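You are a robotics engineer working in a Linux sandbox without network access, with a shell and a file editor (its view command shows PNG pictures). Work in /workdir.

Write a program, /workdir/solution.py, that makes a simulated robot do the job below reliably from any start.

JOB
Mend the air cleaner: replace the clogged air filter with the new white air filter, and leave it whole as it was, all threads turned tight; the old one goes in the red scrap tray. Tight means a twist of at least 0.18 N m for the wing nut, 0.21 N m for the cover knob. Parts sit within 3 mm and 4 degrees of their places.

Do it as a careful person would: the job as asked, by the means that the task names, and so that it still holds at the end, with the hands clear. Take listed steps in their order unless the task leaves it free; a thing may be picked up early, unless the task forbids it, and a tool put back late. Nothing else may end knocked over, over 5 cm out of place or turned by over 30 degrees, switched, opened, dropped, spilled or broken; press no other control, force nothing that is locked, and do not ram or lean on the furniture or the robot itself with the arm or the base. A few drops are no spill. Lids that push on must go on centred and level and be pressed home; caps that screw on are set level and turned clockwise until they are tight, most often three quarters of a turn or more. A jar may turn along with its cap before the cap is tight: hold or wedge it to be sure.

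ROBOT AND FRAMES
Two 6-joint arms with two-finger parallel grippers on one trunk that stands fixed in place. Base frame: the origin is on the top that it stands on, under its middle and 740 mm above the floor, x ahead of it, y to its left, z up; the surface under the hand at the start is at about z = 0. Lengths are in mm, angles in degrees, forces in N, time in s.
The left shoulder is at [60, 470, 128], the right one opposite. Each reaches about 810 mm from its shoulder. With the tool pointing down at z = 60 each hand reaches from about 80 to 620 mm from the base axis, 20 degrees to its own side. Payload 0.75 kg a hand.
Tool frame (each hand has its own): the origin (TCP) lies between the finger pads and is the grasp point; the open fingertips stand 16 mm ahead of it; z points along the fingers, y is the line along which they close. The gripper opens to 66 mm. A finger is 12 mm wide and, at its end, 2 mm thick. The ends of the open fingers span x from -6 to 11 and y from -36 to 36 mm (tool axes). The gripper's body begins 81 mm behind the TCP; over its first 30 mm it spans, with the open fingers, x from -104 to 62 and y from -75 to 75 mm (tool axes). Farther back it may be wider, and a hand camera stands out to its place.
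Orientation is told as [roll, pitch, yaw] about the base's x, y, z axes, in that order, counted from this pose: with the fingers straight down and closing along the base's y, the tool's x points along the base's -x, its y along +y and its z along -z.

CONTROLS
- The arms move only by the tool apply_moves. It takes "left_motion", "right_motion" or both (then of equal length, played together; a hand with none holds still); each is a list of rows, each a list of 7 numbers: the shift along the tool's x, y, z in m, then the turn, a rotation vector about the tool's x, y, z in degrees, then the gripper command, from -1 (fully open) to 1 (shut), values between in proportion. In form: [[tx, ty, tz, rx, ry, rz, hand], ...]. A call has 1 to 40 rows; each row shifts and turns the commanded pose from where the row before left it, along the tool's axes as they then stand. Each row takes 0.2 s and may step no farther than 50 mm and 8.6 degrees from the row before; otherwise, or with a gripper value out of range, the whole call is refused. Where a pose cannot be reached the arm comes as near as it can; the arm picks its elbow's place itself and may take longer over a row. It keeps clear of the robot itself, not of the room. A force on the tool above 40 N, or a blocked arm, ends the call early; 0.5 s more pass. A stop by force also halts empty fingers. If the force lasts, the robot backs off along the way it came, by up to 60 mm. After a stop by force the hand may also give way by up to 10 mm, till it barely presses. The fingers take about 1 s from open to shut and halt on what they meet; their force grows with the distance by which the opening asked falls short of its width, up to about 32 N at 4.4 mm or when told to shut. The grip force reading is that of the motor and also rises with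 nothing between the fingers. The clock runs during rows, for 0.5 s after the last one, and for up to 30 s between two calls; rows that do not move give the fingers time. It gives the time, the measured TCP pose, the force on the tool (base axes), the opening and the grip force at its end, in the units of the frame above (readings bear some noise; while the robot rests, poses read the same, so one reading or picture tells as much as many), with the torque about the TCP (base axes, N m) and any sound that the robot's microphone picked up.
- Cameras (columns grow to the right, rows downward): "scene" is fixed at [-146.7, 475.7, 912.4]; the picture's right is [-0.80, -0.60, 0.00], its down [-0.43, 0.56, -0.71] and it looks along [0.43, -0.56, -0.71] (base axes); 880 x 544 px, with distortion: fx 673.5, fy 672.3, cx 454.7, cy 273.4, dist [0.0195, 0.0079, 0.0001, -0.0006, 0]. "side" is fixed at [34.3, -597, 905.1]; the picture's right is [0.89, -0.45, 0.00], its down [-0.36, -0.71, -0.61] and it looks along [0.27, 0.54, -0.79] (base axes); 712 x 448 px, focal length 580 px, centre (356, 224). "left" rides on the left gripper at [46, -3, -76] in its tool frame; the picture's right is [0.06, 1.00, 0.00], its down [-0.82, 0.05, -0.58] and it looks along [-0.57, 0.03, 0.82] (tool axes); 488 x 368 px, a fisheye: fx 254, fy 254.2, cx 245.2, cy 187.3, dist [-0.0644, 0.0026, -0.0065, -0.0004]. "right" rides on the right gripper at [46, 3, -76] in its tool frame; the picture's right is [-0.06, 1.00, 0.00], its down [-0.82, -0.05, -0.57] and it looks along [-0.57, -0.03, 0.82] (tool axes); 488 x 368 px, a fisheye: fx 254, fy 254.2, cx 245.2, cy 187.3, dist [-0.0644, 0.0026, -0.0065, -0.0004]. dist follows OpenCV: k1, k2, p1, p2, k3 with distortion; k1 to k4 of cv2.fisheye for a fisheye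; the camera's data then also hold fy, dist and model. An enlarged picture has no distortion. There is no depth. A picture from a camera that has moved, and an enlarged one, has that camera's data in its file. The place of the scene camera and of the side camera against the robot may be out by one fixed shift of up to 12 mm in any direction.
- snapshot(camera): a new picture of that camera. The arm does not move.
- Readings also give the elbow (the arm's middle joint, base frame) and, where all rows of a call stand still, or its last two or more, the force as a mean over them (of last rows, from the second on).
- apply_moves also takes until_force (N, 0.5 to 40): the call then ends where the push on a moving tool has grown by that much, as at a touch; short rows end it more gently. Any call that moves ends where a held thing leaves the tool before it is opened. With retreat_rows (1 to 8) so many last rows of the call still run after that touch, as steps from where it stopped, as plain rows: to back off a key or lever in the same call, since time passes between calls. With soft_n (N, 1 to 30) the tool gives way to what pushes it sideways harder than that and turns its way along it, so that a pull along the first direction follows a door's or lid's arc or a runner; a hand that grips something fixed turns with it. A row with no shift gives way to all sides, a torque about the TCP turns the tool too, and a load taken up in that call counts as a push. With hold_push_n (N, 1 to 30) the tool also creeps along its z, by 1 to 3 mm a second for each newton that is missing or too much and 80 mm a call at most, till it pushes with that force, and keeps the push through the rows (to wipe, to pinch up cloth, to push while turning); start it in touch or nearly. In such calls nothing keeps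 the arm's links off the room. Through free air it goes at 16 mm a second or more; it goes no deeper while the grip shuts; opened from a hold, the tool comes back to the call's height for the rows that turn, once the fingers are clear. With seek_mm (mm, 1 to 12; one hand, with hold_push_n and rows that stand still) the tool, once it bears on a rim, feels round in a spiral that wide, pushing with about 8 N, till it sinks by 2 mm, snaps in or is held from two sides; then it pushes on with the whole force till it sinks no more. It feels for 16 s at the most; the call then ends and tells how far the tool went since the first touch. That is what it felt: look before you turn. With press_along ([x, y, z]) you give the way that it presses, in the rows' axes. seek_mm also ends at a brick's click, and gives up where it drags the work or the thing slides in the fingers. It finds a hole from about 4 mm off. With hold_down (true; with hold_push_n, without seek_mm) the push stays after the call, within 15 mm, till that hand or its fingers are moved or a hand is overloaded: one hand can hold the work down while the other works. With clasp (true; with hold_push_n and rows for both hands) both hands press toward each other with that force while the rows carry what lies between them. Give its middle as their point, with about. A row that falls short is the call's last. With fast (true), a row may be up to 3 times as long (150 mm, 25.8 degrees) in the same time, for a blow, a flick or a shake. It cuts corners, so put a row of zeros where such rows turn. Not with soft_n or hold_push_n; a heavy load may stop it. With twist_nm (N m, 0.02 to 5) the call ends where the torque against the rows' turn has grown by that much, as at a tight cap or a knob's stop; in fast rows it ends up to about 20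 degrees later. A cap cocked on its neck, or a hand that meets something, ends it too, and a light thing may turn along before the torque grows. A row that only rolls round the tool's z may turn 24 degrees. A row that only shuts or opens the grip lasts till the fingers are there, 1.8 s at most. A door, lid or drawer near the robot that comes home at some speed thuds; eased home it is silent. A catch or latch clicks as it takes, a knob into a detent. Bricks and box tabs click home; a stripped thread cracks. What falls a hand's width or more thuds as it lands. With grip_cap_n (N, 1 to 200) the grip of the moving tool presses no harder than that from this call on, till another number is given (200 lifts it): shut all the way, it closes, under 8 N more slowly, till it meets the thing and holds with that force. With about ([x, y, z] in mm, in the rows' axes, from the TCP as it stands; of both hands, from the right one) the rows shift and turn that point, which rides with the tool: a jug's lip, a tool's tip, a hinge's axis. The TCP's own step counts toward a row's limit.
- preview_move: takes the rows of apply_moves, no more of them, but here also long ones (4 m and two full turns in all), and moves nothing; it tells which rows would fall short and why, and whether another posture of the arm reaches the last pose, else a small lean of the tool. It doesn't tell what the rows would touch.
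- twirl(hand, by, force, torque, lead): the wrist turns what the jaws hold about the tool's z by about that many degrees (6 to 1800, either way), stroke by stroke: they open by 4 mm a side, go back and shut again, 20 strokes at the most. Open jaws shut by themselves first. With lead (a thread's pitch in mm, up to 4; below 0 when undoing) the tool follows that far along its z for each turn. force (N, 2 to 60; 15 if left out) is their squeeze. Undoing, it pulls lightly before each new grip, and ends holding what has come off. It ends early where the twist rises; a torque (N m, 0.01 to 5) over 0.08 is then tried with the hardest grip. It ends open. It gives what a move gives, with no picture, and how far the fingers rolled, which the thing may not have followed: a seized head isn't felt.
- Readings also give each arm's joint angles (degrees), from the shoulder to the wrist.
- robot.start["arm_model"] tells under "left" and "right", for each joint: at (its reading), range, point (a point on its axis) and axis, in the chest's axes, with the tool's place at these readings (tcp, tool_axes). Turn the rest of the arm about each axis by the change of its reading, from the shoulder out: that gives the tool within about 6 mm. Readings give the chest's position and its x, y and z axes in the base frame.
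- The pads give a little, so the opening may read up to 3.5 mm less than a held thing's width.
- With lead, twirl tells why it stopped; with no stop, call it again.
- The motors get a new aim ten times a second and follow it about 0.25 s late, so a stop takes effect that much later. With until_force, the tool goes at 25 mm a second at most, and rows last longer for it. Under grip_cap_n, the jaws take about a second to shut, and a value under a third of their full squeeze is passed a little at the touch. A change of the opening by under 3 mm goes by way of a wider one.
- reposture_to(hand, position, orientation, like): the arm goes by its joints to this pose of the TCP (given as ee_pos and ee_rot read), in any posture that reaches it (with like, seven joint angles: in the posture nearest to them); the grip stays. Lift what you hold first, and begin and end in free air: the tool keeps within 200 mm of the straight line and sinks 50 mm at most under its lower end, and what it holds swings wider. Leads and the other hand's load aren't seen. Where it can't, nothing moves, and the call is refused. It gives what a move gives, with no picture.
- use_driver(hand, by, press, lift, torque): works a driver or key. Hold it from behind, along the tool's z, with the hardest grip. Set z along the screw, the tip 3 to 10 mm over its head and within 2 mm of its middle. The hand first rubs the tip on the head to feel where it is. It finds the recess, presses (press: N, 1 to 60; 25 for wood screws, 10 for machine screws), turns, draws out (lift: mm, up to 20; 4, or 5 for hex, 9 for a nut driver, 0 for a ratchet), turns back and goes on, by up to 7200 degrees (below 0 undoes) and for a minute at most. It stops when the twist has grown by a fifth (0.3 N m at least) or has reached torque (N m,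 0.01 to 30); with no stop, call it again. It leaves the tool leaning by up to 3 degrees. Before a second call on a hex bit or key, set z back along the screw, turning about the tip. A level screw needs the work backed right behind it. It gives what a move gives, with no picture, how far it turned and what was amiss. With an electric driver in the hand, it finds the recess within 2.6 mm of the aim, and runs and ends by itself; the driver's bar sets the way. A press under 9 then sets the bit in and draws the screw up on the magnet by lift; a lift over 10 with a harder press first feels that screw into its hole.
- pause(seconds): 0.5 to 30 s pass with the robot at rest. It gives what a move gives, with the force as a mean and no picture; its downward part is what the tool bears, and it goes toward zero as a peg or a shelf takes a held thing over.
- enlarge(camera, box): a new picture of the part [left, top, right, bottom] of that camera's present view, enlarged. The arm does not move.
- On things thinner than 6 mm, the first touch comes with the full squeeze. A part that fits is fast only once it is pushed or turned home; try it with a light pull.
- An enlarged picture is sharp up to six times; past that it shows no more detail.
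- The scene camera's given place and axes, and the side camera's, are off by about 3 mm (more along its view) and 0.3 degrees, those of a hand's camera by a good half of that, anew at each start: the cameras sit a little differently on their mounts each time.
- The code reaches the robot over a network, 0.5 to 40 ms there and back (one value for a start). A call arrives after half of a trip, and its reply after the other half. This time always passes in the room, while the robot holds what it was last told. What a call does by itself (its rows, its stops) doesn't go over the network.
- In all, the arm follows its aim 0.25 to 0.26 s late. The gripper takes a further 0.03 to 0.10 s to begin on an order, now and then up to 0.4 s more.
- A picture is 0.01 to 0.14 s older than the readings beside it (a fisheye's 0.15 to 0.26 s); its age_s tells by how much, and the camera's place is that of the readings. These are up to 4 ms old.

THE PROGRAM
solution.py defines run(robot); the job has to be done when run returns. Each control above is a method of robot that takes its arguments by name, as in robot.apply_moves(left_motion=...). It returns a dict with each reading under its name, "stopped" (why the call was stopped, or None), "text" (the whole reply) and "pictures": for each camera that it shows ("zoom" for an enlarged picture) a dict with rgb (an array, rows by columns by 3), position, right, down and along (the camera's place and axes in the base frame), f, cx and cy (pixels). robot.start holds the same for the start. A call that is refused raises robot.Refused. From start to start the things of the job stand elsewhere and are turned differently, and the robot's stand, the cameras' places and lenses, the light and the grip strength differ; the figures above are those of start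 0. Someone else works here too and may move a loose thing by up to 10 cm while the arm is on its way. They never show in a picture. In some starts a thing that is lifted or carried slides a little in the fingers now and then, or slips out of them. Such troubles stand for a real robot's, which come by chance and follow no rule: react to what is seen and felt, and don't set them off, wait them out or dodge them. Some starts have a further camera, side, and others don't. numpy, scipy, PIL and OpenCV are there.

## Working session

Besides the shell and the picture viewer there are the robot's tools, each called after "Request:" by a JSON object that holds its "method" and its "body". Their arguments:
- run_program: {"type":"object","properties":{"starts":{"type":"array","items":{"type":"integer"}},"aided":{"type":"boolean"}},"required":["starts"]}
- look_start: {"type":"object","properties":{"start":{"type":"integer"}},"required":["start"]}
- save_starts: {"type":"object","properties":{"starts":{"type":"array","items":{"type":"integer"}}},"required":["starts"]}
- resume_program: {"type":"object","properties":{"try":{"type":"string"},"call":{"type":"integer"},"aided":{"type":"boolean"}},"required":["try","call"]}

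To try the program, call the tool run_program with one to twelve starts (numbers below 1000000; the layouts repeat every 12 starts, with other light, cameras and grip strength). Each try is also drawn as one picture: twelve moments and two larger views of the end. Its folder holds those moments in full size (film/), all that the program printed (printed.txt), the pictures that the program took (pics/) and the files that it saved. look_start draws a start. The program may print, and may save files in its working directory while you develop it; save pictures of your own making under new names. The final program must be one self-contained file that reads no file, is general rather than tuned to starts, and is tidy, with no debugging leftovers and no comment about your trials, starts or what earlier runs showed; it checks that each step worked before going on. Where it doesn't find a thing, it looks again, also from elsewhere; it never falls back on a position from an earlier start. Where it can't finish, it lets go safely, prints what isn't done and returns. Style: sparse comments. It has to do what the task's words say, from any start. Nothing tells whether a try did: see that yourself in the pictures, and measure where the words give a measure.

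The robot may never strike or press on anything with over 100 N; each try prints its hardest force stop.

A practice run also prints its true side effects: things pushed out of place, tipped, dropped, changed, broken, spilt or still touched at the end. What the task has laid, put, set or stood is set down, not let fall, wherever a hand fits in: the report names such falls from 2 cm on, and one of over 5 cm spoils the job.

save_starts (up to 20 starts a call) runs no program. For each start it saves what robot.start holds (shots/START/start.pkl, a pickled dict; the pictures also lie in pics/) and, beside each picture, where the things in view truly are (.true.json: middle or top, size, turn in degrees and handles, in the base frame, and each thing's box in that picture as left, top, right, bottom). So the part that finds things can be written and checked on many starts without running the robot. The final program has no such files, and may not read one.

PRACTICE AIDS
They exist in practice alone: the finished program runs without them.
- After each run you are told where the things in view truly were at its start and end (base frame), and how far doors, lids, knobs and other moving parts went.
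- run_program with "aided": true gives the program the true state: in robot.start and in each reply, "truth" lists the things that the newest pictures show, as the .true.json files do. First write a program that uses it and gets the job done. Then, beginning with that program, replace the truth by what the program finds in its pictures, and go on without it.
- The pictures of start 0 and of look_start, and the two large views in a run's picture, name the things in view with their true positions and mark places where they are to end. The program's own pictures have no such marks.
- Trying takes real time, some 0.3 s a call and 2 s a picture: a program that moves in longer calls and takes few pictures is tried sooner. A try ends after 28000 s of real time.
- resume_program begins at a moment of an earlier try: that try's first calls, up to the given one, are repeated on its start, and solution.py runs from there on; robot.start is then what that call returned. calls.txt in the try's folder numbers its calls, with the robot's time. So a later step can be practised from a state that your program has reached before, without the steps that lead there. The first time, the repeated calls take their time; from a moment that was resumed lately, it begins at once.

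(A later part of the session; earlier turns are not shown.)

View /workdir/pics/m.png

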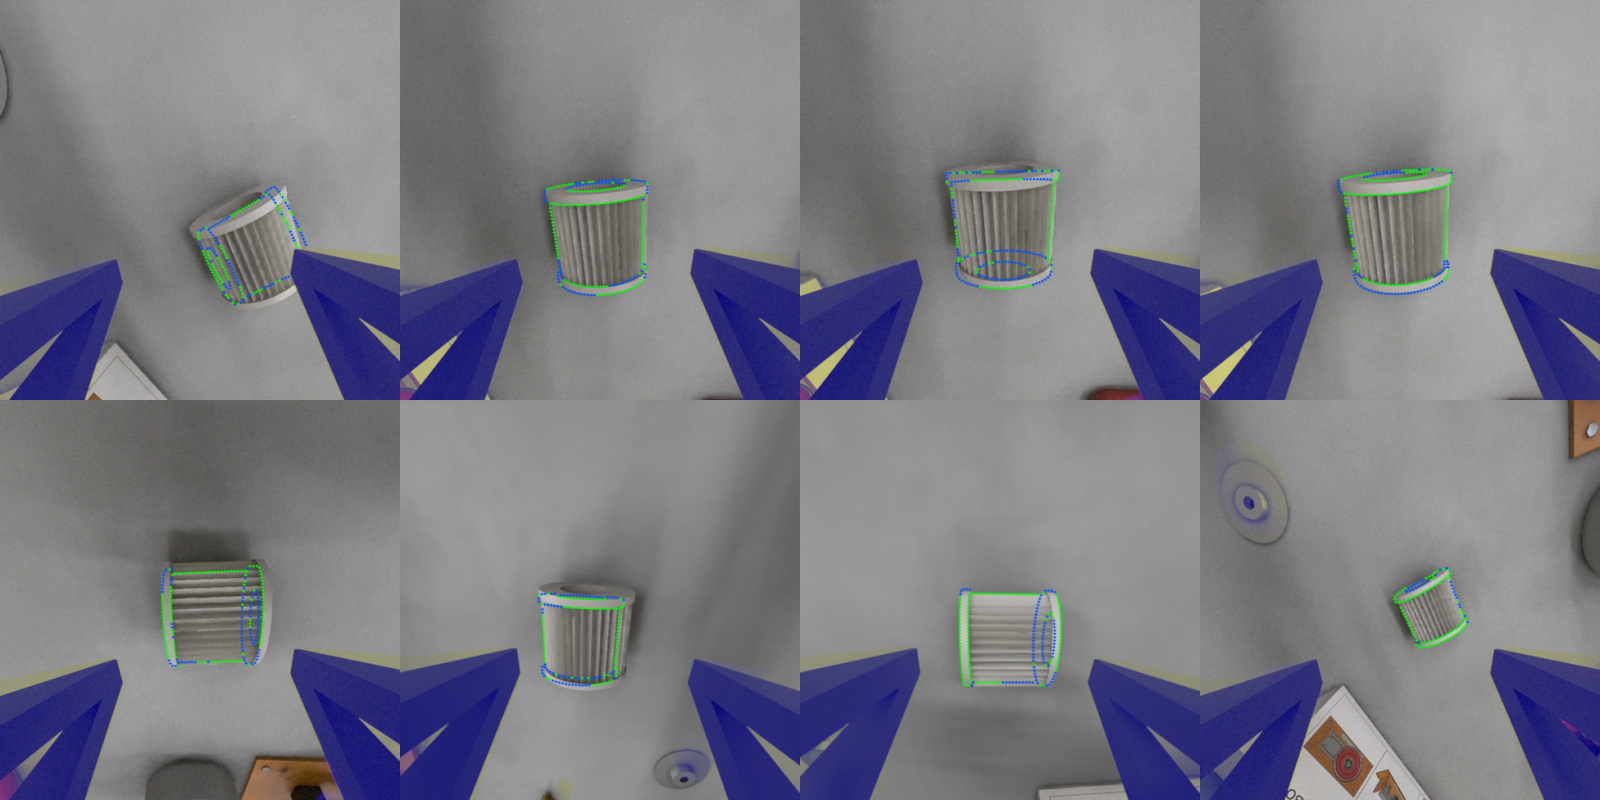

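```bash
cd /workdir && ls && wc -l src/*.py && ls runs | tail -20
```

```text
__pycache__
an1.py
ba.py
build.py
devtail.py
dv.py
e1.py
ed.py
ex_noside.py
ex_noside_full.py
ex_t.py
lg.sh
lib.py
mont.py
obs.pkl
p50.py
pics
rect.py
runs
shots
solution.py
src
src_013
src_017
src_019
src_022
src_025
src_028
src_031
start0
sv.py
t1.py
t10.py
t11.py
t12.py
t13.py
t14.py
t15.py
t16.py
t17.py
t18.py
t19.py
t2.py
t20.py
t21.py
t22.py
t23.py
t24.py
t25.py
t26.py
t27.py
t28.py
t29.py
t3.py
t30.py
t31.py
t32.py
t33.py
t34.py
t35.py
t36.pkl
t36.py
t37.py
t38.py
t39.py
t4.py
t40.py
t41.py
t42.py
t43.py
t44.py
t45.py
t46.py
t47.py
t48.py
t49.py
t5.py
t6.py
t7.py
t8.py
t9.py
trk.py
x10.py
x11.py
x12.py
x13.py
  106 src/a_geom.py
   87 src/b_models.py
  189 src/c_vision.py
   53 src/c_zmap.py
  217 src/d_hand.py
  667 src/e_job.py
 1319 total
028_start155
029_start148
030_start148
031_start156
031_start157
031_start158
031_start159
031_start160
031_start161
031_start162
031_start163
031_start164
031_start165
031_start166
031_start167
032_start158
033_start158
034_start157
035_start158
036_start158
```

```bash
cd /workdir && cat src/a_geom.py src/b_models.py
```

```text
"""Replace the filter of the air cleaner.

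The hand cameras are matched against models of the cleaner and its parts. That tells where a hand truly is and
how a part sits in it, so each part can be brought onto the stud although the arm readings are off.
Lengths are in mm, angles in degrees, poses are 4 x 4 matrices.
"""
from collections import namedtuple
from contextlib import suppress
from dataclasses import dataclass, replace

import cv2
import numpy as np
from scipy.ndimage import gaussian_filter1d
from scipy.spatial.transform import Rotation

UP = np.array([0.0, 0.0, 1.0])
DOWN = np.diag([-1.0, 1.0, -1.0])


class Failure(Exception):
    """The job cannot go on."""


class Mishap(Exception):
    """A step went wrong and can be tried again."""


# ---------------------------------------------------------------- geometry

def norm(v):
    return np.linalg.norm(v, axis=-1)


def unit(v):
    return v / (norm(v)[..., None] + 1e-12)


def wrap(angle, period=360.0):
    return (angle + period / 2) % period - period / 2


def turn(vector):
    return Rotation.from_rotvec(vector, degrees=True).as_matrix()


def turn_vector(matrix):
    return Rotation.from_matrix(matrix).as_rotvec(degrees=True)


def swing(a, b):
    """The shortest turn that takes direction a to direction b."""
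    axis = np.cross(a, b)
    return turn(unit(axis) * np.degrees(np.arctan2(norm(axis), a @ b)))


def bearing(v):
    return np.degrees(np.arctan2(v[1], v[0]))


def pose(position=(0, 0, 0), rotation=np.eye(3)):
    out = np.eye(4)
    out[:3, :3], out[:3, 3] = rotation, position
    return out


def upright(position, yaw=0.0):
    return pose(position, turn(UP * yaw))


def shifted(frame, shift):
    return pose(frame[:3, 3] + shift, frame[:3, :3])


def inverse(frame):
    return pose(-frame[:3, :3].T @ frame[:3, 3], frame[:3, :3].T)


def carry(frame, points):
    return np.asarray(points, float) @ frame[:3, :3].T + frame[:3, 3]


def apart(a, b):
    """How far two frames lie apart, seen from above."""
    return norm((a - b)[:2, 3])


def tilt_of(frame):
    return np.degrees(np.arccos(min(1.0, abs(frame[2, 2]))))


def nudged(frame, change):
    """The frame shifted, and turned about its own origin, by a change given in the base's axes."""
    return pose(frame[:3, 3] + change[:3], turn(change[3:]) @ frame[:3, :3])


def change_between(start, end):
    return np.r_[end[:3, 3] - start[:3, 3], turn_vector(end[:3, :3] @ start[:3, :3].T)]


def line(start, end, step=30.0):
    """Poses that lead straight from start to end, a row apart."""
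    change = change_between(start, end)
    count = int(max(norm(change[:3]) / step, norm(change[3:]) / 7)) + 1
    return [nudged(start, change * (k + 1) / count) for k in range(count)]


# ---------------------------------------------------------------- models

# Colour of a surface against its surroundings, as weights of red, green and blue.
ANY = np.zeros(3)
LIGHT = np.full(3, 1 / 3)
DARK = -LIGHT
RED = np.array([0.7, -0.7, 0.0])
ORANGE = np.array([0.7, 0.0, -0.7])
BRASS = np.array([0.3, 0.5, -0.8])

# A shape is a list of convex pieces. Later pieces hide earlier ones, and one without colour only hides.
# Brass pieces make one body, with no edges between them, and so do red ones.
Piece = namedtuple("Piece", "points colour")


def revolve(*profile, n=60):
    angle = np.arange(n) * 2 * np.pi / n
    return np.vstack([np.c_[r * np.cos(angle), r * np.sin(angle), np.full(n, z)] for r, z in profile])


def block(xs, ys, zs):
    return np.array([(x, y, z) for x in xs for y in ys for z in zs], float)


def lobed(*profile):
    points = revolve(*profile, n=72)
    points[:, :2] *= 1 + 0.08 * np.cos(6 * np.arctan2(points[:, 1:2], points[:, :1]))
    return points


def wing(sign):
    outline = ((7, 2.4), (15.2, 4.6), (16.2, 6), (17.7, 15.4), (17.1, 17.3), (16, 17.9), (11.4, 17.9), (6, 10))
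    return np.array([(sign * x, y, z) for y in (-1.85, 1.85) for x, z in outline])


def fingers(width):
    outline = ((8, 0, 17), (-1.2, 0, 17), (-14, 0, -58), (13, 0, -58), (9, 3, 17), (17, 45, -25), (-14, 45, -58))
    return [Piece(np.array([(x, sign * (width / 2 + y), z) for x, y, z in outline]), None) for sign in (-1, 1)]


def fingertips(width):
    """The tips and far edges of the fingers' inner faces, which stand out against the bench."""
    outline = ((8, 17), (-1.2, 17), (-6.3, -15), (8, -15))
    faces = [Piece(np.array([(x, y, z) for x, z in outline]), DARK) for y in (-width / 2, width / 2)]
    return faces + fingers(width + 3)


def placed(shape, frame):
    return [Piece(carry(frame, points), colour) for points, colour in shape]


def blank(shape):
    return [Piece(points, None) for points, _ in shape]


STUD_TIP = 172.5
BASE = [Piece(block((-50, 50), (-120, 70), (0, 6)), ORANGE),
        Piece(block((-38, 38), (-105, -92), (6, 65)), None),
        Piece(block((-29, 29), (-93, 0), (20, 58)), None),
        Piece(revolve((45, 68), (45, 78)), DARK), Piece(revolve((42, 78)), DARK)]
STUD = [Piece(revolve((3, 160), (3, 171.5), (1.9, STUD_TIP), n=20), ANY), Piece(revolve((1.9, STUD_TIP)), ANY)]
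FILTER_BODY = [Piece(revolve((27, 0), (27, 2)), ANY), Piece(revolve((25, 3), (25, 47)), None)]
OLD_FILTER = FILTER_BODY + [Piece(revolve((27, 48), (27, 50)), ANY), Piece(revolve((15.3, 50)), ANY)]
NEW_FILTER = FILTER_BODY + [Piece(revolve((27, 48), (27, 50)), LIGHT), Piece(revolve((15.3, 50)), DARK)]
PLATE = [Piece(revolve((28, 0), (28, 2)), ANY), Piece(revolve((11, 2), (11, 13)), ANY),
         Piece(revolve((11, 13)), ANY), Piece(revolve((4.5, 13)), ANY)]
NUT = [Piece(revolve((7.8, 0), (6.9, 10.1)), BRASS), Piece(revolve((4.2, 10.1)), -BRASS),
       Piece(wing(1), BRASS), Piece(wing(-1), BRASS)]
COVER = [Piece(revolve((39.9, 0), (39.9, 64), (36.5, 68)), RED), Piece(revolve((39.9, 64)), ANY),
         Piece(revolve((26, 67.5), (26, 86.7), (24.5, 88)), ANY), Piece(revolve((4, 88)), DARK)]
KNOB = [Piece(lobed((14.9, 8.6), (14.8, 18.3), (12.7, 21)), ANY), Piece(revolve((6.25, 21)), ORANGE),
        Piece(revolve((3.2, 21)), DARK)]
TRAY = [Piece(np.vstack([revolve((8, 0), (12, 35), n=24) + at for at in block((-47, 47), (-62, 62), [0])]), RED)]

# Toppled parts: where the upright frame comes to lie, and what is seen of them.
FILTER_LAID = pose((-25, 0, 27), turn((0, 90, 0)))
LAID_FILTER = placed([Piece(revolve((25, 3), (25, 47)), ANY), Piece(revolve((27, 0), (27, 2)), ANY),
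                      Piece(revolve((27, 48), (27, 50)), ANY)], FILTER_LAID)
PLATE_UPTURNED = pose(13 * UP, DOWN)
UPTURNED_PLATE = [Piece(revolve((28, 11), (28, 13)), ANY), Piece(revolve((5.5, 13)), DARK)]
COVER_BODY = [Piece(revolve((39.6, 0), (39.6, 64), (36.5, 68)), RED), Piece(COVER[2].points, RED)]
COVER_LAID = pose((-81, 0, 39.9), turn((0, 90, 0)))
LAID_COVER = placed(COVER_BODY, COVER_LAID)
COVER_UPTURNED = pose(88 * UP, DOWN)
UPTURNED_COVER = placed([*COVER_BODY, Piece(revolve((37.2, 0)), DARK)], COVER_UPTURNED)
```

```bash
cd /workdir && cat src/c_vision.py
```

```text
# ---------------------------------------------------------------- vision

def white_balance(rgb):
    """Channel gains that make the bench grey."""
    pixels = rgb[::3, ::3].reshape(-1, 3) + 1.0
    level = pixels.mean(1)
    pixels = pixels[(level >= np.percentile(level, 55)) & (level <= np.percentile(level, 97))]
    chroma = pixels / pixels.mean(1, keepdims=True)
    grey = np.median(chroma, 0)
    for _ in range(3):
        spread = np.abs(chroma - grey).max(1)
        grey = np.median(chroma[spread <= np.median(spread)], 0)
    return 1 / grey


def camera_pose(picture):
    u, _, v = np.linalg.svd(np.array([picture["right"], picture["down"], picture["along"]], float).T)
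    return pose(picture["position"], u @ v)


class View:
    """A picture with its lens and the pose of its camera."""

    def __init__(self, picture, gains, frame):
        self.image = (picture["rgb"] * gains).astype(np.float32)
        self.frame = frame
        self.focal = np.array([picture["f"], picture.get("fy", picture["f"])])
        self.centre = np.array([picture["cx"], picture["cy"]]) - 0.5
        self.fisheye = picture.get("model") == "fisheye"
        self.dist = np.zeros(5)
        self.dist[:len(picture.get("dist", ()))] = picture.get("dist", ())
        self.size = np.array(self.image.shape[1::-1])
        self.hidden = np.zeros(self.size[::-1], np.uint8)

    def project(self, points):
        local = carry(inverse(self.frame), points)
        k = self.dist
        if self.fisheye:
            radius = norm(local[..., :2]) + 1e-9
            t = np.minimum(np.arctan2(radius, local[..., 2]), 1.3)
            flat = local[..., :2] * (t * np.polyval([k[3], k[2], k[1], k[0], 1], t * t) / radius)[..., None]
        else:
            flat = local[..., :2] / np.maximum(local[..., 2:], 1.0)
            flat = flat * np.polyval([k[4], k[1], k[0], 1], np.minimum((flat ** 2).sum(-1), 1.0))[..., None]
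        return np.clip(self.centre + self.focal * flat, -2e4, 2e4)

    def inside(self, pixels, margin=3):
        ok = ((pixels >= margin) & (pixels <= self.size - 1 - margin)).all(-1)
        return ok & (norm((pixels - self.centre) / self.focal) < 0.98) if self.fisheye else ok

    def pick(self, image, pixels):
        pixels = np.clip(np.rint(pixels), 0, self.size - 1).astype(int)
        return image[pixels[..., 1], pixels[..., 0]]

    def sample(self, pixels, image=None):
        pixels = pixels.astype(np.float32)
        return cv2.remap(self.image if image is None else image, pixels[..., 0], pixels[..., 1], cv2.INTER_LINEAR,
                         borderMode=cv2.BORDER_REPLICATE)

    def outline(self, points):
        """Indices and pixels of the points that bound a convex piece."""
        pixels = self.project(points)
        order = cv2.convexHull(pixels.astype(np.float32), returnPoints=False)[:, 0]
        return order, pixels[order]

    def hide(self, shape, mask=None):
        """Adds the pixels that a shape covers to a mask."""
        mask = self.hidden if mask is None else mask
        for points, _ in shape:
            hull = np.rint(self.outline(points)[1]).astype(np.int32)
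            cv2.fillConvexPoly(mask, hull, 1)
            cv2.polylines(mask, [hull], True, 1, 3)


def model_edges(view, shape, frame, masked=True):
    """Visible edge samples of a shape: its own points, pixels, outward normals and colours of the inside."""
    mask, found = view.hidden * np.uint8(masked), []
    for points, colour in shape[::-1]:
        solid = carry(frame, points)
        if colour is not None:
            order, corners = view.outline(solid)
            sides = np.roll(corners, -1, 0) - corners
            run = np.r_[0, np.cumsum(norm(sides))]
            at = np.linspace(0, run[-1], int(np.clip(run[-1] / 4, 8, 200)), endpoint=False)
            samples = np.column_stack([np.interp(at, run, c) for c in points[np.r_[order, order[0]]].T])
            normals = unit(sides[np.searchsorted(run[:-1], at, "right") - 1])[:, ::-1] * [1, -1]
            pixels = view.project(carry(frame, samples))
            ok = view.inside(pixels, 5) & (view.pick(mask, pixels) == 0)
            if colour is BRASS or colour is RED:
                body = np.zeros_like(mask)
                view.hide(placed([p for p in shape if p.colour is colour and p.points is not points], frame), body)
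                ok &= view.pick(body, pixels) == 0
            found.append((samples[ok], pixels[ok], normals[ok], np.tile(colour, (ok.sum(), 1))))
        view.hide([Piece(solid, None)], mask)
    return [np.concatenate(column) for column in zip(*found)]


def contrast(difference, colours):
    return np.where(colours.any(-1), (difference * colours).sum(-1), norm(difference) / 1.7)


def nearest_edges(view, pixels, normals, colours, reach):
    """Offset and strength of the best matching picture edge along each normal."""
    steps = np.arange(-reach - 3, reach + 3.01, 0.5)
    line = pixels[:, None] + steps[None, :, None] * normals[:, None]
    along = (normals[:, ::-1] * [1, -1])[:, None]
    profile = sum(view.sample(line + k * along) for k in (-1.5, 0, 1.5)) / 3
    slope = 2 * gaussian_filter1d(profile, 1.6, axis=1, order=1)
    edge = contrast(-slope, colours[:, None])
    peak = (edge >= np.roll(edge, 1, 1)) & (edge > np.roll(edge, -1, 1)) & (np.abs(steps) <= reach)
    score = np.where(peak, edge * (1 - 0.5 * (steps / reach) ** 2), -1)
    best, rows = np.clip(score.argmax(1), 1, len(steps) - 2), np.arange(len(pixels))
    a, b, c = (edge[rows, best + k] for k in (-1, 0, 1))
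    return steps[best] + 0.25 * np.clip((a - c) / (a - 2 * b + c - 1e-9), -1, 1), np.where(score[rows, best] > 0, b, 0)


Match = namedtuple("Match", "frame quality posture", defaults=[None])
FAIR, GOOD, SURE = 0.45, 0.6, 0.78


def fit(view, shape, guess, slack, reach=16):
    """The pose near guess at which the shape's edges lie on those of an enlarged picture.

    slack tells how far the guess may be off along and about the shape's axes, reach the same in pixels.
    quality is the share of the visible edges that were met.
    """
    pivot = UP * 0.75 * max(points[:, 2].max() for points, _ in shape)
    stiffness = np.diag(0.7 / np.square(slack))
    frame, total = guess, np.zeros(6)
    for span in [*np.geomspace(reach, 3, 2 + int(2 * np.log2(reach / 3))), 3]:
        points, pixels, normals, colours = model_edges(view, shape, frame)
        if len(points) < 15:
            return Match(guess, 0.0)
        offset, strength = nearest_edges(view, pixels, normals, colours, span)
        pull = np.stack([((view.project(carry(frame, points + 0.1 * e)) - pixels) * normals).sum(1) * 10
                         for e in np.eye(3)], 1)
        jacobian = np.c_[pull, np.radians(np.cross(points - pivot, pull))]
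        trust, miss = np.clip((strength - 1) / 4, 0, 1), offset
        for scale in np.geomspace(span / 2, span / 7, 6):
            weighted = jacobian.T * (trust / (1 + (miss / scale) ** 2) * (3 / span) ** 1.5)
            step = np.linalg.solve(weighted @ jacobian + stiffness, weighted @ offset - stiffness @ total)
            miss = offset - jacobian @ step
        total += step
        frame = frame @ pose(pivot + step[:3], turn(step[3:])) @ pose(-pivot)
    return Match(frame, np.mean((np.abs(miss) < 1.0) & (strength > 1.5)))


def best(matches):
    return max(matches, key=lambda match: match.quality)


def prefer(match, other):
    """The first match, unless the other is clearly better."""
    return other if other.quality > match.quality + 0.04 else match


def best_fit(view, shape, guesses, slack, reach=16):
    return best(fit(view, shape, guess, slack, reach) for guess in guesses)


def scan(view, shape, area, step, yaws=(0,), wanted=None, keep=4):
    """The upright poses within area (two corners on the bench) at which the picture is most like the shape."""
    offsets = block(np.arange(-10, 11) * step, np.arange(-10, 11) * step, [0])
    smooth, found = cv2.GaussianBlur(view.image, (0, 0), 1.2), []
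    for seed in block(*(np.arange(low + 10 * step, high + 10 * step, 21 * step) for low, high in zip(*area)), [0]):
        centre = view.project(seed)
        if not view.inside(centre, -40):
            continue
        if wanted is not None and (view.pick(view.image, view.project(seed + offsets + 30 * UP)) @ wanted).max() < 20:
            continue
        gap = 1 + 0.7 * step * view.focal[0] / norm(seed - view.frame[:3, 3])
        for yaw in yaws:
            frame = upright(seed, yaw)
            edges = model_edges(view, shape, frame, masked=False)
            if len(edges[0]) < 15:
                continue
            points, _, normals, colours = (column[::1 + len(edges[0]) // 70] for column in edges)
            pixels = view.project(carry(frame, points) + offsets[:, None])
            seen = view.inside(pixels) & (view.pick(view.hidden, pixels) == 0)
            difference = view.sample(pixels - gap * normals, smooth) - view.sample(pixels + gap * normals, smooth)
            score = (np.clip(contrast(difference, colours) / 15, -0.5, 1) * seen).mean(1)
            found.append((score.max(), shifted(frame, offsets[score.argmax()])))
    kept = []
    for _, frame in sorted(found, key=lambda item: -item[0]):
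        if sum(apart(frame, other) < 4 * step for other in kept) < min(len(yaws), 2):
            kept.append(frame)
    return kept[:keep]
```

```bash
cd /workdir && cat src/c_zmap.py src/d_hand.py
```

```text
def bare_bench(view):
    """The pixels that show nothing but the bench top."""
    image = cv2.GaussianBlur(view.image, (0, 0), 1.3) + 5
    level = image.mean(2)
    rough = np.hypot(*np.gradient(np.log(level))) > 0.016
    plain = ~rough & (np.ptp(image, axis=2) < 0.13 * level)
    count, labels = cv2.connectedComponents(cv2.erode(np.uint8(plain), np.ones((3, 3))), connectivity=4)
    pixels = view.project(block(np.arange(50, 500, 10), np.arange(-500, 500, 10), [0]))
    votes = np.bincount(view.pick(labels, pixels[view.inside(pixels)]), minlength=count + 1)[1:count]
    if votes.sum() < 250:
        return np.zeros(level.shape, bool)
    levels = np.bincount(labels.ravel(), level.ravel())[1:] / np.bincount(labels.ravel())[1:]
    usual = np.median(np.repeat(levels, votes))
    bare = np.r_[False, (votes >= 250) & (np.abs(np.log(levels / usual)) < 0.22)][labels]
    return cv2.morphologyEx(np.uint8(bare & (level > 0.55 * usual)), cv2.MORPH_CLOSE, np.ones((3, 3))) > 0


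class Relief:
    """For each cell of the bench, the height above which some camera has seen free air."""

    STEP = 10
    CORNER = np.array([-150, -700])

    def __init__(self):
        self.cells = block(*(np.arange(low, 700, self.STEP) for low in self.CORNER), [0]).reshape(-1, 140, 3)
        self.top = np.full(self.cells.shape[:2], 270.0)

    def carve(self, view):
        bare = bare_bench(view) & (view.hidden == 0)
        for z in range(0, 270, 15):
            pixels = view.project(self.cells + z * UP)
            free = view.inside(pixels) & view.pick(bare, pixels)
            self.top[free] = np.minimum(self.top[free], z)

    def occupy(self, place, radius, height):
        near = norm((self.cells - place)[..., :2]) < radius
        self.top[near] = np.maximum(self.top[near], height)

    def heights(self, shapes, margin):
        """A lookup of the height of things within margin of points, with these shapes added."""
        top = self.top.copy()
        for points, _ in shapes:
            cells = np.rint((points[:, 1::-1] - self.CORNER[::-1]) / self.STEP).astype(np.int32)
            top = np.maximum(top, cv2.fillConvexPoly(np.zeros_like(top), cv2.convexHull(cells), points[:, 2].max()))
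        size = 2 * round(margin / self.STEP) + 1
        top = cv2.dilate(top, cv2.getStructuringElement(cv2.MORPH_ELLIPSE, (size, size)))

        def lookup(points):
            cells = np.clip(np.rint((points[..., :2] - self.CORNER) / self.STEP), 0, np.array(top.shape) - 1)
            return top[cells[..., 0].astype(int), cells[..., 1].astype(int)]
        return lookup


# ---------------------------------------------------------------- hands

OPEN = 66.0
ARM_REACH = 598.0
WRIST_SPAN = 158.0
WRIST_CENTRE = np.array([0.0, 0.0, -200.0])
LOOK_BOX = [120, 0, 370, 250]
# Points on the underside of the fingers and of the gripper's body, in the tool's frame.
HAND_HULL = np.vstack([block((-6, 11), (-36, 36), [16]), block((-15, 15), (-56, 56), [-15]),
                       block((-15, 15), (-75, 75), [-45]), block(np.linspace(-104, 62, 7), (-75, -25, 25, 75), [-81])])


class Hand:
    """One arm. Its pose is its reading put right by what its camera has seen."""

    def __init__(self, robot, side):
        start = robot.start
        self.robot, self.side = robot, side
        self.shoulder = np.add(start["chest position"], start["arm_model"][side]["point"][1])
        self.note(start)
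        self.aim = self.reading
        self.home = pose(self.shoulder * [1, 1, 0] + [240, 0, 330], DOWN)
        self.opening = OPEN
        self.eye = self.given_eye = inverse(self.reading) @ camera_pose(start["pictures"][side])
        self.eye_shifts = []
        self.gains = None
        self.error = self.error_when_empty = np.zeros(6)
        self.lag = np.zeros(6)
        self.part = self.grasp = None
        self.girth, self.slipped, self.askew = 0.0, False, False

    def note(self, reply):
        rotation = Rotation.from_euler("xyz", reply[self.side + "_ee_rot"], degrees=True).as_matrix()
        self.reading = pose(reply[self.side + "_ee_pos"], rotation @ DOWN)
        self.width = reply[self.side + "_gripper_width"]
        self.twist = -np.dot(reply[self.side + "_ft_torque"], self.reading[:3, 2])

    def rest(self, seconds=0.6):
        self.note(self.robot.pause(seconds=seconds))

    @property
    def pose(self):
        return nudged(self.reading, self.error)

    @property
    def wrist(self):
        return self.wrist_at(self.reading)

    @property
    def held(self):
        return self.pose @ self.grasp

    @property
    def friction(self):
        """The force that the joints of a nearly straight arm add to the reading."""
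        return np.interp(norm(carry(self.reading, WRIST_CENTRE) - self.shoulder), (555, 590), (0, 7))

    def correct(self, view, correction):
        """Takes on that the view was truly taken from a corrected pose."""
        self.error = change_between(self.reading, correction @ self.pose)
        view.frame = correction @ view.frame
        if not self.part:
            self.error_when_empty = self.error

    def distance(self, point):
        return norm((point - self.shoulder)[..., :2])

    def wrist_at(self, frame):
        return wrap(bearing(frame[:3, 3] - self.shoulder) - bearing(-frame[:3, 0]))

    def aim_for(self, target):
        """The command that brings the tool to a true pose, leaning outward if it lies too far off."""
        aim = nudged(nudged(target, -self.error), self.lag)
        axis = unit(np.cross(aim[:3, 3] - self.shoulder, UP))
        for _ in range(45):
            if norm(carry(aim, WRIST_CENTRE) - self.shoulder) > ARM_REACH:
                aim = nudged(aim, np.r_[0, 0, 0, axis])
        return aim

    def follow(self, path, **guard):
        """Moves the aim through these poses. Returns whether the guard stopped it; any other stop is raised."""
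        for first in range(0, len(path), 40):
            frames = [self.aim, *path[first:first + 40]]
            steps = [inverse(a) @ b for a, b in zip(frames, frames[1:])]
            rows = [np.r_[s[:3, 3] / 1000, turn_vector(s[:3, :3]), 1 - 2 * self.opening / OPEN].tolist() for s in steps]
            reply = self.robot.apply_moves(**{self.side + "_motion": rows}, **guard)
            self.note(reply)
            self.aim, stop = frames[-1], reply["stopped"]
            if stop and "now the measured" in reply["text"]:
                self.aim = self.reading
            elif stop:
                passed = [frame for a, b in zip(frames, frames[1:]) for frame in line(a, b, 0.3)]
                self.aim = min(passed, key=lambda frame: norm(change_between(frame, self.reading)))
            elif "out of reach" in reply["text"]:
                self.aim = nudged(self.reading, self.lag)
            if self.part and (self.width < self.girth - 5 or "left the tool" in str(stop)):
                self.slipped = True
                raise Mishap(f"the {self.part.name} slipped")
            if stop and "asked" not in stop:
                raise Mishap(f"the {self.side} hand was stopped")
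            if stop:
                return True
        return False

    def move(self, target):
        self.follow(line(self.aim, self.aim_for(target), 25 if self.part else 35))

    def rise(self, height):
        self.follow(line(self.aim, shifted(self.aim, UP * height), 10))

    def roll(self, angle, rise=0.0, rate=23.0, **guard):
        count = int(abs(angle) / rate) + 1
        step = pose(-UP * rise / count, turn(UP * angle / count))
        return self.follow([self.aim @ np.linalg.matrix_power(step, k + 1) for k in range(count)], **guard)

    def turn_to(self, target):
        angle = self.wrist_at(self.aim_for(target)) - self.wrist_at(self.aim)
        if abs(angle) > 12:
            self.roll(angle)

    def approach(self, target, tolerance=0.6):
        """Comes down on the target, each time the same way so that friction acts alike, till it is met."""
        for attempt, leeway in enumerate((1, 1, 1, 2, 3, 4, 5)):
            aim = self.aim_for(target)
            above = shifted(aim, 14 * UP + 4 * unit(np.cross(UP, aim[:3, 3] - self.shoulder)))
            self.follow([*line(self.aim, above, 20), *line(above, aim, 5), aim])
            self.lag += (0.7 if attempt else 1) * (change_between(self.reading, self.aim) - self.lag)
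            miss = change_between(self.pose, target)
            if norm(miss * [1, 1, 0.5, 0.5, 0.5, 0.15]) < tolerance * leeway:
                break

    def feel(self, rise, force=5.0, way=UP):
        """Goes up or down by so much. Returns whether something held it back on the way."""
        goal = self.pose[2, 3] + rise
        for _ in range(6):
            before = self.pose[2, 3]
            if (goal - before) * np.sign(rise) < 0.8:
                break
            end = shifted(self.aim, way / way[2] * (goal - before))
            stopped = self.follow([*line(self.aim, end, 5), end], until_force=force + self.friction)
            if stopped and abs(before - self.pose[2, 3]) < 1:
                return True
        return False

    def twist_to(self, torque):
        """Turns on in small steps till the wrist reads this torque at rest. Returns the highest reading."""
        highest = 0.0
        while highest < torque and self.wrist < WRIST_SPAN + 6:
            self.roll(4)
            self.rest()
            if self.twist < highest - 0.1:
                break
            highest = max(highest, self.twist)
        return highest

    def set_jaws(self, opening):
        self.opening = opening
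        self.follow([self.aim])

    def close_on(self, part):
        self.set_jaws(0)
        if not -4.5 < self.width - part.width < 3:
            self.set_jaws(part.clear)
            return False
        self.part, self.grasp, self.girth = part, inverse(self.pose) @ part.frame, self.width
        self.askew = tilt_of(self.grasp) > 10
        return True

    def release(self):
        part, self.part = self.part, None
        part.frame = self.held
        self.set_jaws(part.clear)
        # After a stop on torque, only the free wrist shows how far the aim has turned.
        yaw = change_between(self.aim, self.reading)[5]
        if abs(yaw) > 1.5:
            self.aim = nudged(self.aim, np.r_[0, 0, 0, UP * yaw])

    def tool_for(self, frame):
        """The pose of the tool that puts the held part at this frame."""
        return frame @ inverse(self.grasp)

    def view(self, picture):
        if self.gains is None:
            self.gains = white_balance(picture["rgb"])
        view = View(picture, self.gains, self.pose @ self.eye)
        view.hide(placed(fingers(self.width), self.pose))
        return view

    def place_eye(self, picture):
        """Tells from the open fingers in a picture how far the camera sits off its given place."""
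        view = View(picture, 1.0, self.given_eye)
        match = fit(view, fingertips(self.width), np.eye(4), (3, 3, 3, 0.02, 0.02, 0.02), 20)
        if match.quality > 0.7:
            self.eye_shifts.append(match.frame[:3, 3])
            self.eye = shifted(self.given_eye, -np.median(self.eye_shifts, 0))

    def look(self):
        """An enlarged picture taken at rest. It also tells how a held part sits in the fingers."""
        self.rest()
        picture = self.robot.enlarge(camera=self.side, box=LOOK_BOX)["pictures"]["zoom"]
        if self.width > OPEN - 1 and len(self.eye_shifts) < 3:
            self.place_eye(picture)
        view = self.view(picture)
        if self.part:
            shape = self.part.shape
            match = fit(view, shape, self.held, (3, 3, 3, 2, 2, 6))
            if match.quality < SURE:
                yaws = (-25, 0, 25) if self.part.period else (0,)
                slid = [self.pose @ pose((0, 0, z), turn((0, lean, 0))) @ self.grasp @ upright((0, 0, 0), yaw)
                        for z in (0, 5, 10) for lean in (-8, 0, 8) for yaw in yaws]
                match = prefer(match, best_fit(view, shape, slid, (4, 4, 4, 5, 5, 8), 20))
            if match.quality >= FAIR:
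                self.grasp = inverse(self.pose) @ match.frame
            self.askew = match.quality < FAIR or tilt_of(self.grasp) > 10
            view.hide(placed(shape, self.held))
        return view
```

```bash
cd /workdir && sed -n 1,340p src/e_job.py
```

```text
# ---------------------------------------------------------------- the job

@dataclass(eq=False)
class Posture:
    """A way in which a part rests, and how it is then gripped."""
    shape: list
    hold: float = 0             # height of the TCP above its foot
    width: float = 0            # between the fingers
    clear: float = OPEN         # opening of the fingers that clears it
    period: float = 0           # angle after which it is gripped alike; 0 if round
    play: float = 0             # angle by which it may lie turned between the fingers
    aside: float = 0            # how far the grip lies off its axis
    white: bool = None          # tells the two filters apart
    toppled: np.ndarray = None  # where the upright frame has come to lie

    @property
    def height(self):
        return max(points[:, 2].max() for points, _ in self.shape)

    @property
    def radius(self):
        return max(norm(points[:, :2]).max() for points, _ in self.shape)

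    def yaws(self, step):
        return np.arange(0, self.period or 1, step)

    def match(self, view, guess, slack, reach=16):
        frame, quality, _ = fit(view, self.shape, guess, slack, reach)
        plausible = frame[2, 3] > -8
        if self.white is not None:
            top = view.pick(view.image, view.project(carry(frame, revolve((21, self.height)))))
            plausible &= self.white == (np.median(top) > 0.73 * np.percentile(view.image[::4, ::4], 75))
        return Match(frame, quality, self) if plausible else Match(guess, 0.0, self)


@dataclass(eq=False)
class Part:
    """A thing of the job. It takes its shape and grip from its present posture."""
    name: str
    upright: Posture
    others: tuple = ()          # the postures in which a fall may leave it
    seat: float = 0             # height of its foot in the cleaner
    entry: float = STUD_TIP     # height of its foot when its hole begins to guide it
    bore: float = 0             # height of that hole above its foot
    pitch: float = 0
    thread: float = 0           # how far it rises before its thread lets go
    torque: float = 0           # what the wrist must read when it is tight, friction included
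    frame: np.ndarray = None
    posture: Posture = None
    dropped: bool = False

    def __post_init__(self):
        self.posture = self.posture or self.upright

    def __getattr__(self, name):
        return getattr(self.posture, name)

    def candidates(self, view, area, step, wanted=None, keep=4):
        """Likely frames within an area of the bench, in each posture that the part may be in."""
        return [(rank, guess, posture) for posture in ((self.upright, *self.others) if self.dropped else [self.posture])
                for rank, guess in enumerate(scan(view, posture.shape, area, step, posture.yaws(15), wanted, keep))]


BENCH = ((-60, -600), (600, 600))
WORK_RANGE = 565.0
# Below this height a loose thing may be in the way.
TALLEST = 100.0
# The middle of the fingers lies this far from the TCP along the tool's x.
PAD = 2.0
MEETING_POINT = (330.0, 0.0, 330.0)


class Job:
    def __init__(self, robot):
        self.robot = robot
        self.hands = [Hand(robot, side) for side in ("left", "right")]
        laid_filter = Posture(LAID_FILTER, hold=32, width=53, period=180, toppled=FILTER_LAID)
        upturned_plate = Posture(UPTURNED_PLATE, hold=21, width=56, toppled=PLATE_UPTURNED)
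        laid_cover = Posture(LAID_COVER, hold=45, width=51, period=360, toppled=COVER_LAID)
        upturned_cover = Posture(UPTURNED_COVER, hold=85, width=2.5, clear=26, aside=38.7, toppled=COVER_UPTURNED)
        self.new = Part("new filter", Posture(NEW_FILTER, hold=44, width=54, white=True), (laid_filter,),
                        seat=72, entry=82)
        self.old = Part("clogged filter", Posture(OLD_FILTER, hold=44, width=54, white=False), (laid_filter,), seat=72)
        self.plate = Part("filter plate", Posture(PLATE, hold=19.5, width=22, clear=40), (upturned_plate,), seat=122)
        self.nut = Part("wing nut", Posture(NUT, hold=21, width=15, clear=46, period=180, play=25),
                        seat=135, pitch=1.25, thread=7.5, torque=0.33)
        self.cover = Part("cover", Posture(COVER, hold=90, width=51), (laid_cover, upturned_cover),
                          seat=72, entry=87.5, bore=85)
        self.knob = Part("cover knob", Posture(KNOB, hold=22, width=28, clear=44, period=60),
                         seat=160, pitch=1.0, thread=7.0, torque=0.37)
        self.tray = Part("scrap tray", Posture(TRAY, period=180))
        fittings = [self.plate, self.nut, self.cover, self.knob]
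        self.mounted = [self.old, *fittings]
        self.todo = [*((self.remove, part) for part in fittings[::-1]), (self.scrap, self.old),
                     *((self.install, part) for part in (self.new, *fittings)), (self.recheck, self.old)]
        self.relief = Relief()
        self.cleaner = self.worker = self.fallen = None

    # ---- finding things

    def overviews(self):
        """Pictures of the bench, each with a way to make views: from the fixed cameras, then from the hands."""
        for camera in ("scene", "side"):
            if camera in self.robot.start["pictures"]:
                picture = self.robot.snapshot(camera=camera)["pictures"][camera]
                gains = white_balance(picture["rgb"])
                yield camera, picture, lambda shot: View(shot, gains, camera_pose(shot))
        for swing_in, reach in ((65, 330), (30, 260), (95, 280)):
            for hand in self.hands:
                yaw = -swing_in * np.sign(hand.shoulder[1])
                self.travel(hand, upright(hand.shoulder * [1, 1, 0], yaw) @ pose((reach, 0, 320), DOWN))
                hand.rest()
                yield hand.side, self.robot.snapshot(camera=hand.side)["pictures"][hand.side], hand.view

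    def masked(self, view, part):
        """The view, with the other parts hidden so that they are not taken for this one."""
        if part.frame is not None:
            view.hide(placed(BASE[1:], self.cleaner))
            others = [other for other in self.loose() if apart(other.frame, part.frame) > other.radius]
            for other in others + self.mounted:
                if other is not self.tray:
                    view.hide(placed(other.shape, other.frame))
        return view

    def search(self, part, step, wanted=None):
        """Where on the bench a part rests. Any other place is preferred to the one where it was missed."""
        slack, found = (10, 10, 3, 0.5, 0.5, 8), []
        for camera, picture, make_view in self.overviews():
            view = self.masked(make_view(picture), part)
            ranked = [(rank, posture.match(view, guess, slack, 8))
                      for rank, guess, posture in part.candidates(view, BENCH, step, wanted, 6)]
            for _, (guess, _, posture) in sorted(ranked, key=lambda item: 0.04 * item[0] - item[1].quality)[:3]:
                pixels = view.project(carry(guess, np.vstack([points for points, _ in posture.shape])))
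                middle, half = (pixels.min(0) + pixels.max(0)) / 2, np.ptp(pixels, axis=0).max() * 0.6 + 35
                box = np.clip([middle - half, middle + half], 0, view.size).astype(int).ravel().tolist()
                zoom = make_view(self.robot.enlarge(camera=camera, box=box)["pictures"]["zoom"])
                frame, quality, _ = posture.match(zoom, guess, slack, 4 * zoom.focal[0] / view.focal[0])
                if quality > FAIR:
                    found.append(Match(upright(frame[:3, 3] * [1, 1, 0], bearing(frame[:3, 0])), quality, posture))
                    if part.frame is None or apart(frame, part.frame) > 25:
                        return found[-1]
        if found:
            return found[0]
        raise Failure(f"the {part.name} was not found")

    def find(self, part):
        colour = RED if part in (self.tray, self.cover) else None
        part.frame, _, part.posture = self.search(part, np.clip(part.radius / 8, 2.5, 9), colour)

    def assembly(self, unsure=None):
        """The cleaner's shape as it now stands."""
        shape = list(BASE)
        for part in self.mounted:
            if part not in self.in_hand():
                frame = upright(UP * part.seat) if part.frame is None else inverse(self.cleaner) @ part.frame
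                shape += placed(blank(part.shape) if part is unsure else part.shape, frame)
        return shape if self.knob in self.mounted else shape + STUD

    def observe(self, hand, unsure=None):
        """Looks at the cleaner, and so learns where the hand truly is."""
        if hand.part:
            # A held part hides much of the cleaner, so the match keeps close to what the empty hand saw.
            hand.error = hand.error_when_empty
        view, shape, slack = hand.look(), self.assembly(unsure), (3, 3, 3, 1, 1, 1)
        match = fit(view, shape, self.cleaner, slack, 6 if hand.part else 12)
        if match.quality < 0.88:
            guesses = [shifted(self.cleaner, offset) for offset in block((-5, 0, 5), (-5, 0, 5), [0])]
            match = prefer(match, best_fit(view, shape, guesses, slack, 12))
        if match.quality < GOOD and not hand.part:
            eye = pose(view.frame[:3, 3])
            guesses = [eye @ pose(rotation=turn(tilt)) @ inverse(eye) @ self.cleaner
                       for tilt in block(range(-9, 10, 3), range(-9, 10, 3), [0])]
            match = best_fit(view, shape, [match.frame, *guesses], (15, 15, 10, 4, 4, 6), 20)
        if match.quality >= FAIR:
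            hand.correct(view, self.cleaner @ inverse(match.frame))
        elif not hand.part:
            raise Mishap("the cleaner was not recognised")
        return view

    def inspect(self, hand, part):
        """Measures the topmost part on the stud. Returns how well it was seen."""
        view = self.observe(hand, unsure=part)
        if part is not self.knob:
            stud = revolve((3, part.frame[2, 3] + 0.6 * part.height), (3, STUD_TIP))
            view.hide(placed([Piece(stud, None)], self.cleaner))
        slack = (1, 1, 3, 1, 1, 10) if part.pitch else (2, 2, 3, 2, 2, 10)
        match = fit(view, part.shape, part.frame, slack, 12)
        if match.quality < SURE:
            guesses = [self.on_stud(part.seat + gap, yaw) for gap in (0, 4, 8) for yaw in part.yaws(15)]
            match = best([match, best_fit(view, part.shape, guesses, slack)])
        if match.quality < FAIR or match.frame[2, 3] < part.seat - 3:
            return 0.0
        part.frame = match.frame
        return match.quality

    def gap(self, hand, part):
        """How far the topmost part stands above its seat."""
        if self.inspect(hand, part) < FAIR:
            raise Mishap(f"the {part.name} was not seen on the stud")
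        return part.frame[2, 3] - part.seat

    def spot(self, view, part, span):
        """The best match for a part that rests on the bench within span of where it was."""
        slack = (8, 8, 4, 2, 2, 10)
        match = part.match(view, part.frame, slack)
        if match.quality < SURE or part.dropped:
            area = part.frame[:2, 3] + [[-span], [span]]
            candidates = part.candidates(view, area, np.clip(part.upright.radius / 9, 2, 7))
            match = best(posture.match(view, guess, slack)
                         for _, guess, posture in [(0, match.frame, match.posture), *candidates])
        return match

    def sight(self, hand, part):
        """Brings the hand over a part on the bench and measures where it is."""
        lowest = max(part.hold, part.height + 16) + (hand.part.hold if hand.part else 0) + 20
        for _ in range(3):
            for height, span in ((lowest + part.radius / 2, 40), (lowest + 130, 125)):
                if hand.distance(part.frame[:3, 3]) > WORK_RANGE + 25:
                    raise Mishap(f"the {part.name} is out of the {hand.side} hand's reach")
                self.travel(hand, shifted(self.grip_on_bench(hand, part), UP * (height - part.hold)))
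                match = self.spot(self.masked(hand.look(), part), part, span)
                if match.quality > GOOD:
                    moved = apart(match.frame, part.frame)
                    part.frame, _, part.posture = match
                    if span < 100 and moved < 30:
                        return
                    break
            else:
                self.retreat(hand)
                self.find(part)
        raise Mishap(f"the {part.name} was not seen from near")

    def in_tray(self, part):
        hand = self.reaching(self.worker, self.tray)
        self.sight(hand, self.tray)
        self.sight(self.reaching(hand, part), part)
        return (np.abs(inverse(self.tray.frame) @ part.frame)[:3, 3] < (40, 55, 14)).all()

    def survey(self):
        for camera in ("scene", "side"):
            picture = self.robot.start["pictures"].get(camera)
            if picture:
                self.relief.carve(View(picture, white_balance(picture["rgb"]), camera_pose(picture)))
        self.cleaner = self.search(Part("air cleaner", Posture(self.assembly(), period=360)), 7, RED).frame
        for part in self.mounted:
            part.frame = self.cleaner @ upright(UP * part.seat)
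        self.find(self.new)
        self.find(self.tray)
        self.worker = self.nearest(self.cleaner)
        self.calibrate(self.worker)

    def calibrate(self, hand):
        """Looks all round from over the cleaner, to learn where the hand truly is and where there is room."""
        for wrist in (0, -120, 120):
            self.travel(hand, self.over_cleaner(hand, 235, wrist))
            view, shape = self.observe(hand), self.assembly()
            # Which end of the base is the long one is hard to tell from afar.
            ends = [self.cleaner, self.cleaner @ upright((0, 0, 0), 180)]
            self.cleaner = max(ends, key=lambda end: fit(view, shape, end, (3, 3, 3, 1, 1, 1), 12).quality)
            self.relief.carve(hand.view(self.robot.snapshot(camera=hand.side)["pictures"][hand.side]))

    # ---- getting about

    def nearest(self, frame):
        return min(self.hands, key=lambda hand: hand.distance(frame[:3, 3]))

    def other(self, hand):
        return self.hands[hand is self.hands[0]]

    def reaching(self, hand, part):
        """This hand if it reaches the part, else the nearest one."""
        return hand if hand.distance(part.frame[:3, 3]) <= WORK_RANGE else self.nearest(part.frame)

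    def in_hand(self):
        return [hand.part for hand in self.hands]

    def loose(self):
        parts = (self.tray, self.new, self.old, self.plate, self.nut, self.cover, self.knob)
        return [part for part in parts if part.frame is not None and part not in self.mounted + self.in_hand()]

    def heights(self, margin, without=None):
        shapes = [placed(part.shape, part.frame) for part in self.loose() if part is not without]
        if self.cleaner is not None:
            shapes.append(placed(self.assembly(), self.cleaner))
        return self.relief.heights(sum(shapes, []), margin)

    def travel(self, hand, target):
        """Goes to the target over whatever lies between, with the other hand out of the way."""
        if target is not hand.home and apart(self.other(hand).pose, self.other(hand).home) > 40:
            self.retreat(self.other(hand))
        if tilt_of(hand.pose) > 35 and hand.pose[2, 3] > MEETING_POINT[2] - 40:
            hand.follow(line(hand.aim, hand.aim @ pose(-60 * UP), 10))
            hand.move(hand.home)
        start, end = hand.pose[:3, 3], target[:3, 3]
        foot = -hand.part.hold if hand.part else -16
        underside = revolve((0, foot), (20, foot), (40, foot), (60, 15), (80, 45), (100, 81), (128, 81), n=24)
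        swept = np.linspace(start, end, 40)[:, None] * [1, 1, 0] + underside
        touch = (self.heights(10)(swept) - underside[:, 2]).max(1)
        if apart(hand.pose, target) > 25 or abs(hand.wrist_at(target) - hand.wrist) > 30:
            level = np.clip(touch.max() + 20, TALLEST - foot, 300)
            if start[2] < level - 3:
                hand.move(shifted(hand.pose, UP * (level - start[2])))
            above = shifted(target, UP * max(0, max(level, start[2] - 60) - end[2]))
            hand.turn_to(above)
            hand.move(above)
            hand.lag = change_between(hand.reading, hand.aim)
        unsure = min(max(TALLEST - foot, touch[-1] + 5), hand.pose[2, 3]) - end[2]
        hand.move(shifted(target, UP * max(unsure, 0)))
        if unsure > 0 and hand.feel(-unsure, force=11):
            self.relief.occupy(end, 40, TALLEST)
            hand.rise(40)
            raise Mishap(f"something is in the {hand.side} hand's way")

    def retreat(self, hand):
        self.travel(hand, hand.home)

    def on_stud(self, height, yaw=0.0):
        return upright(self.cleaner[:3, 3] + UP * height, yaw)

    def over_cleaner(self, hand, height, wrist=None):
        """A tool pose on the stud's axis, by default with the camera where it sees most of the base."""
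        heading = bearing(self.cleaner[:3, 3] - hand.shoulder)
        if wrist is None:
            wrist = np.clip(wrap(heading - bearing(self.cleaner[:3, 1])), -110, 110)
        return self.on_stud(height, heading - wrist) @ pose(rotation=DOWN)

    def hover(self, hand, part):
        """Brings the open hand over the topmost part on the stud."""
        hand.opening = OPEN
        self.travel(hand, self.over_cleaner(hand, max(part.frame[2, 3] + part.height + 40, STUD_TIP + 25)))

    def grips(self, hand, part, frame):
        """The tool poses, within the wrist's range, that grip a part at this frame."""
        options = [frame @ upright(UP * part.hold, yaw) @ pose((PAD, part.aside, 0), DOWN)
                   for yaw in np.arange(0, 360, part.period or 15)]
        return [grip for grip in options if abs(hand.wrist_at(grip)) < 160] or options

    def crowding(self, hulls, without=None):
        """How deep the points of each hull lie in or near things."""
```

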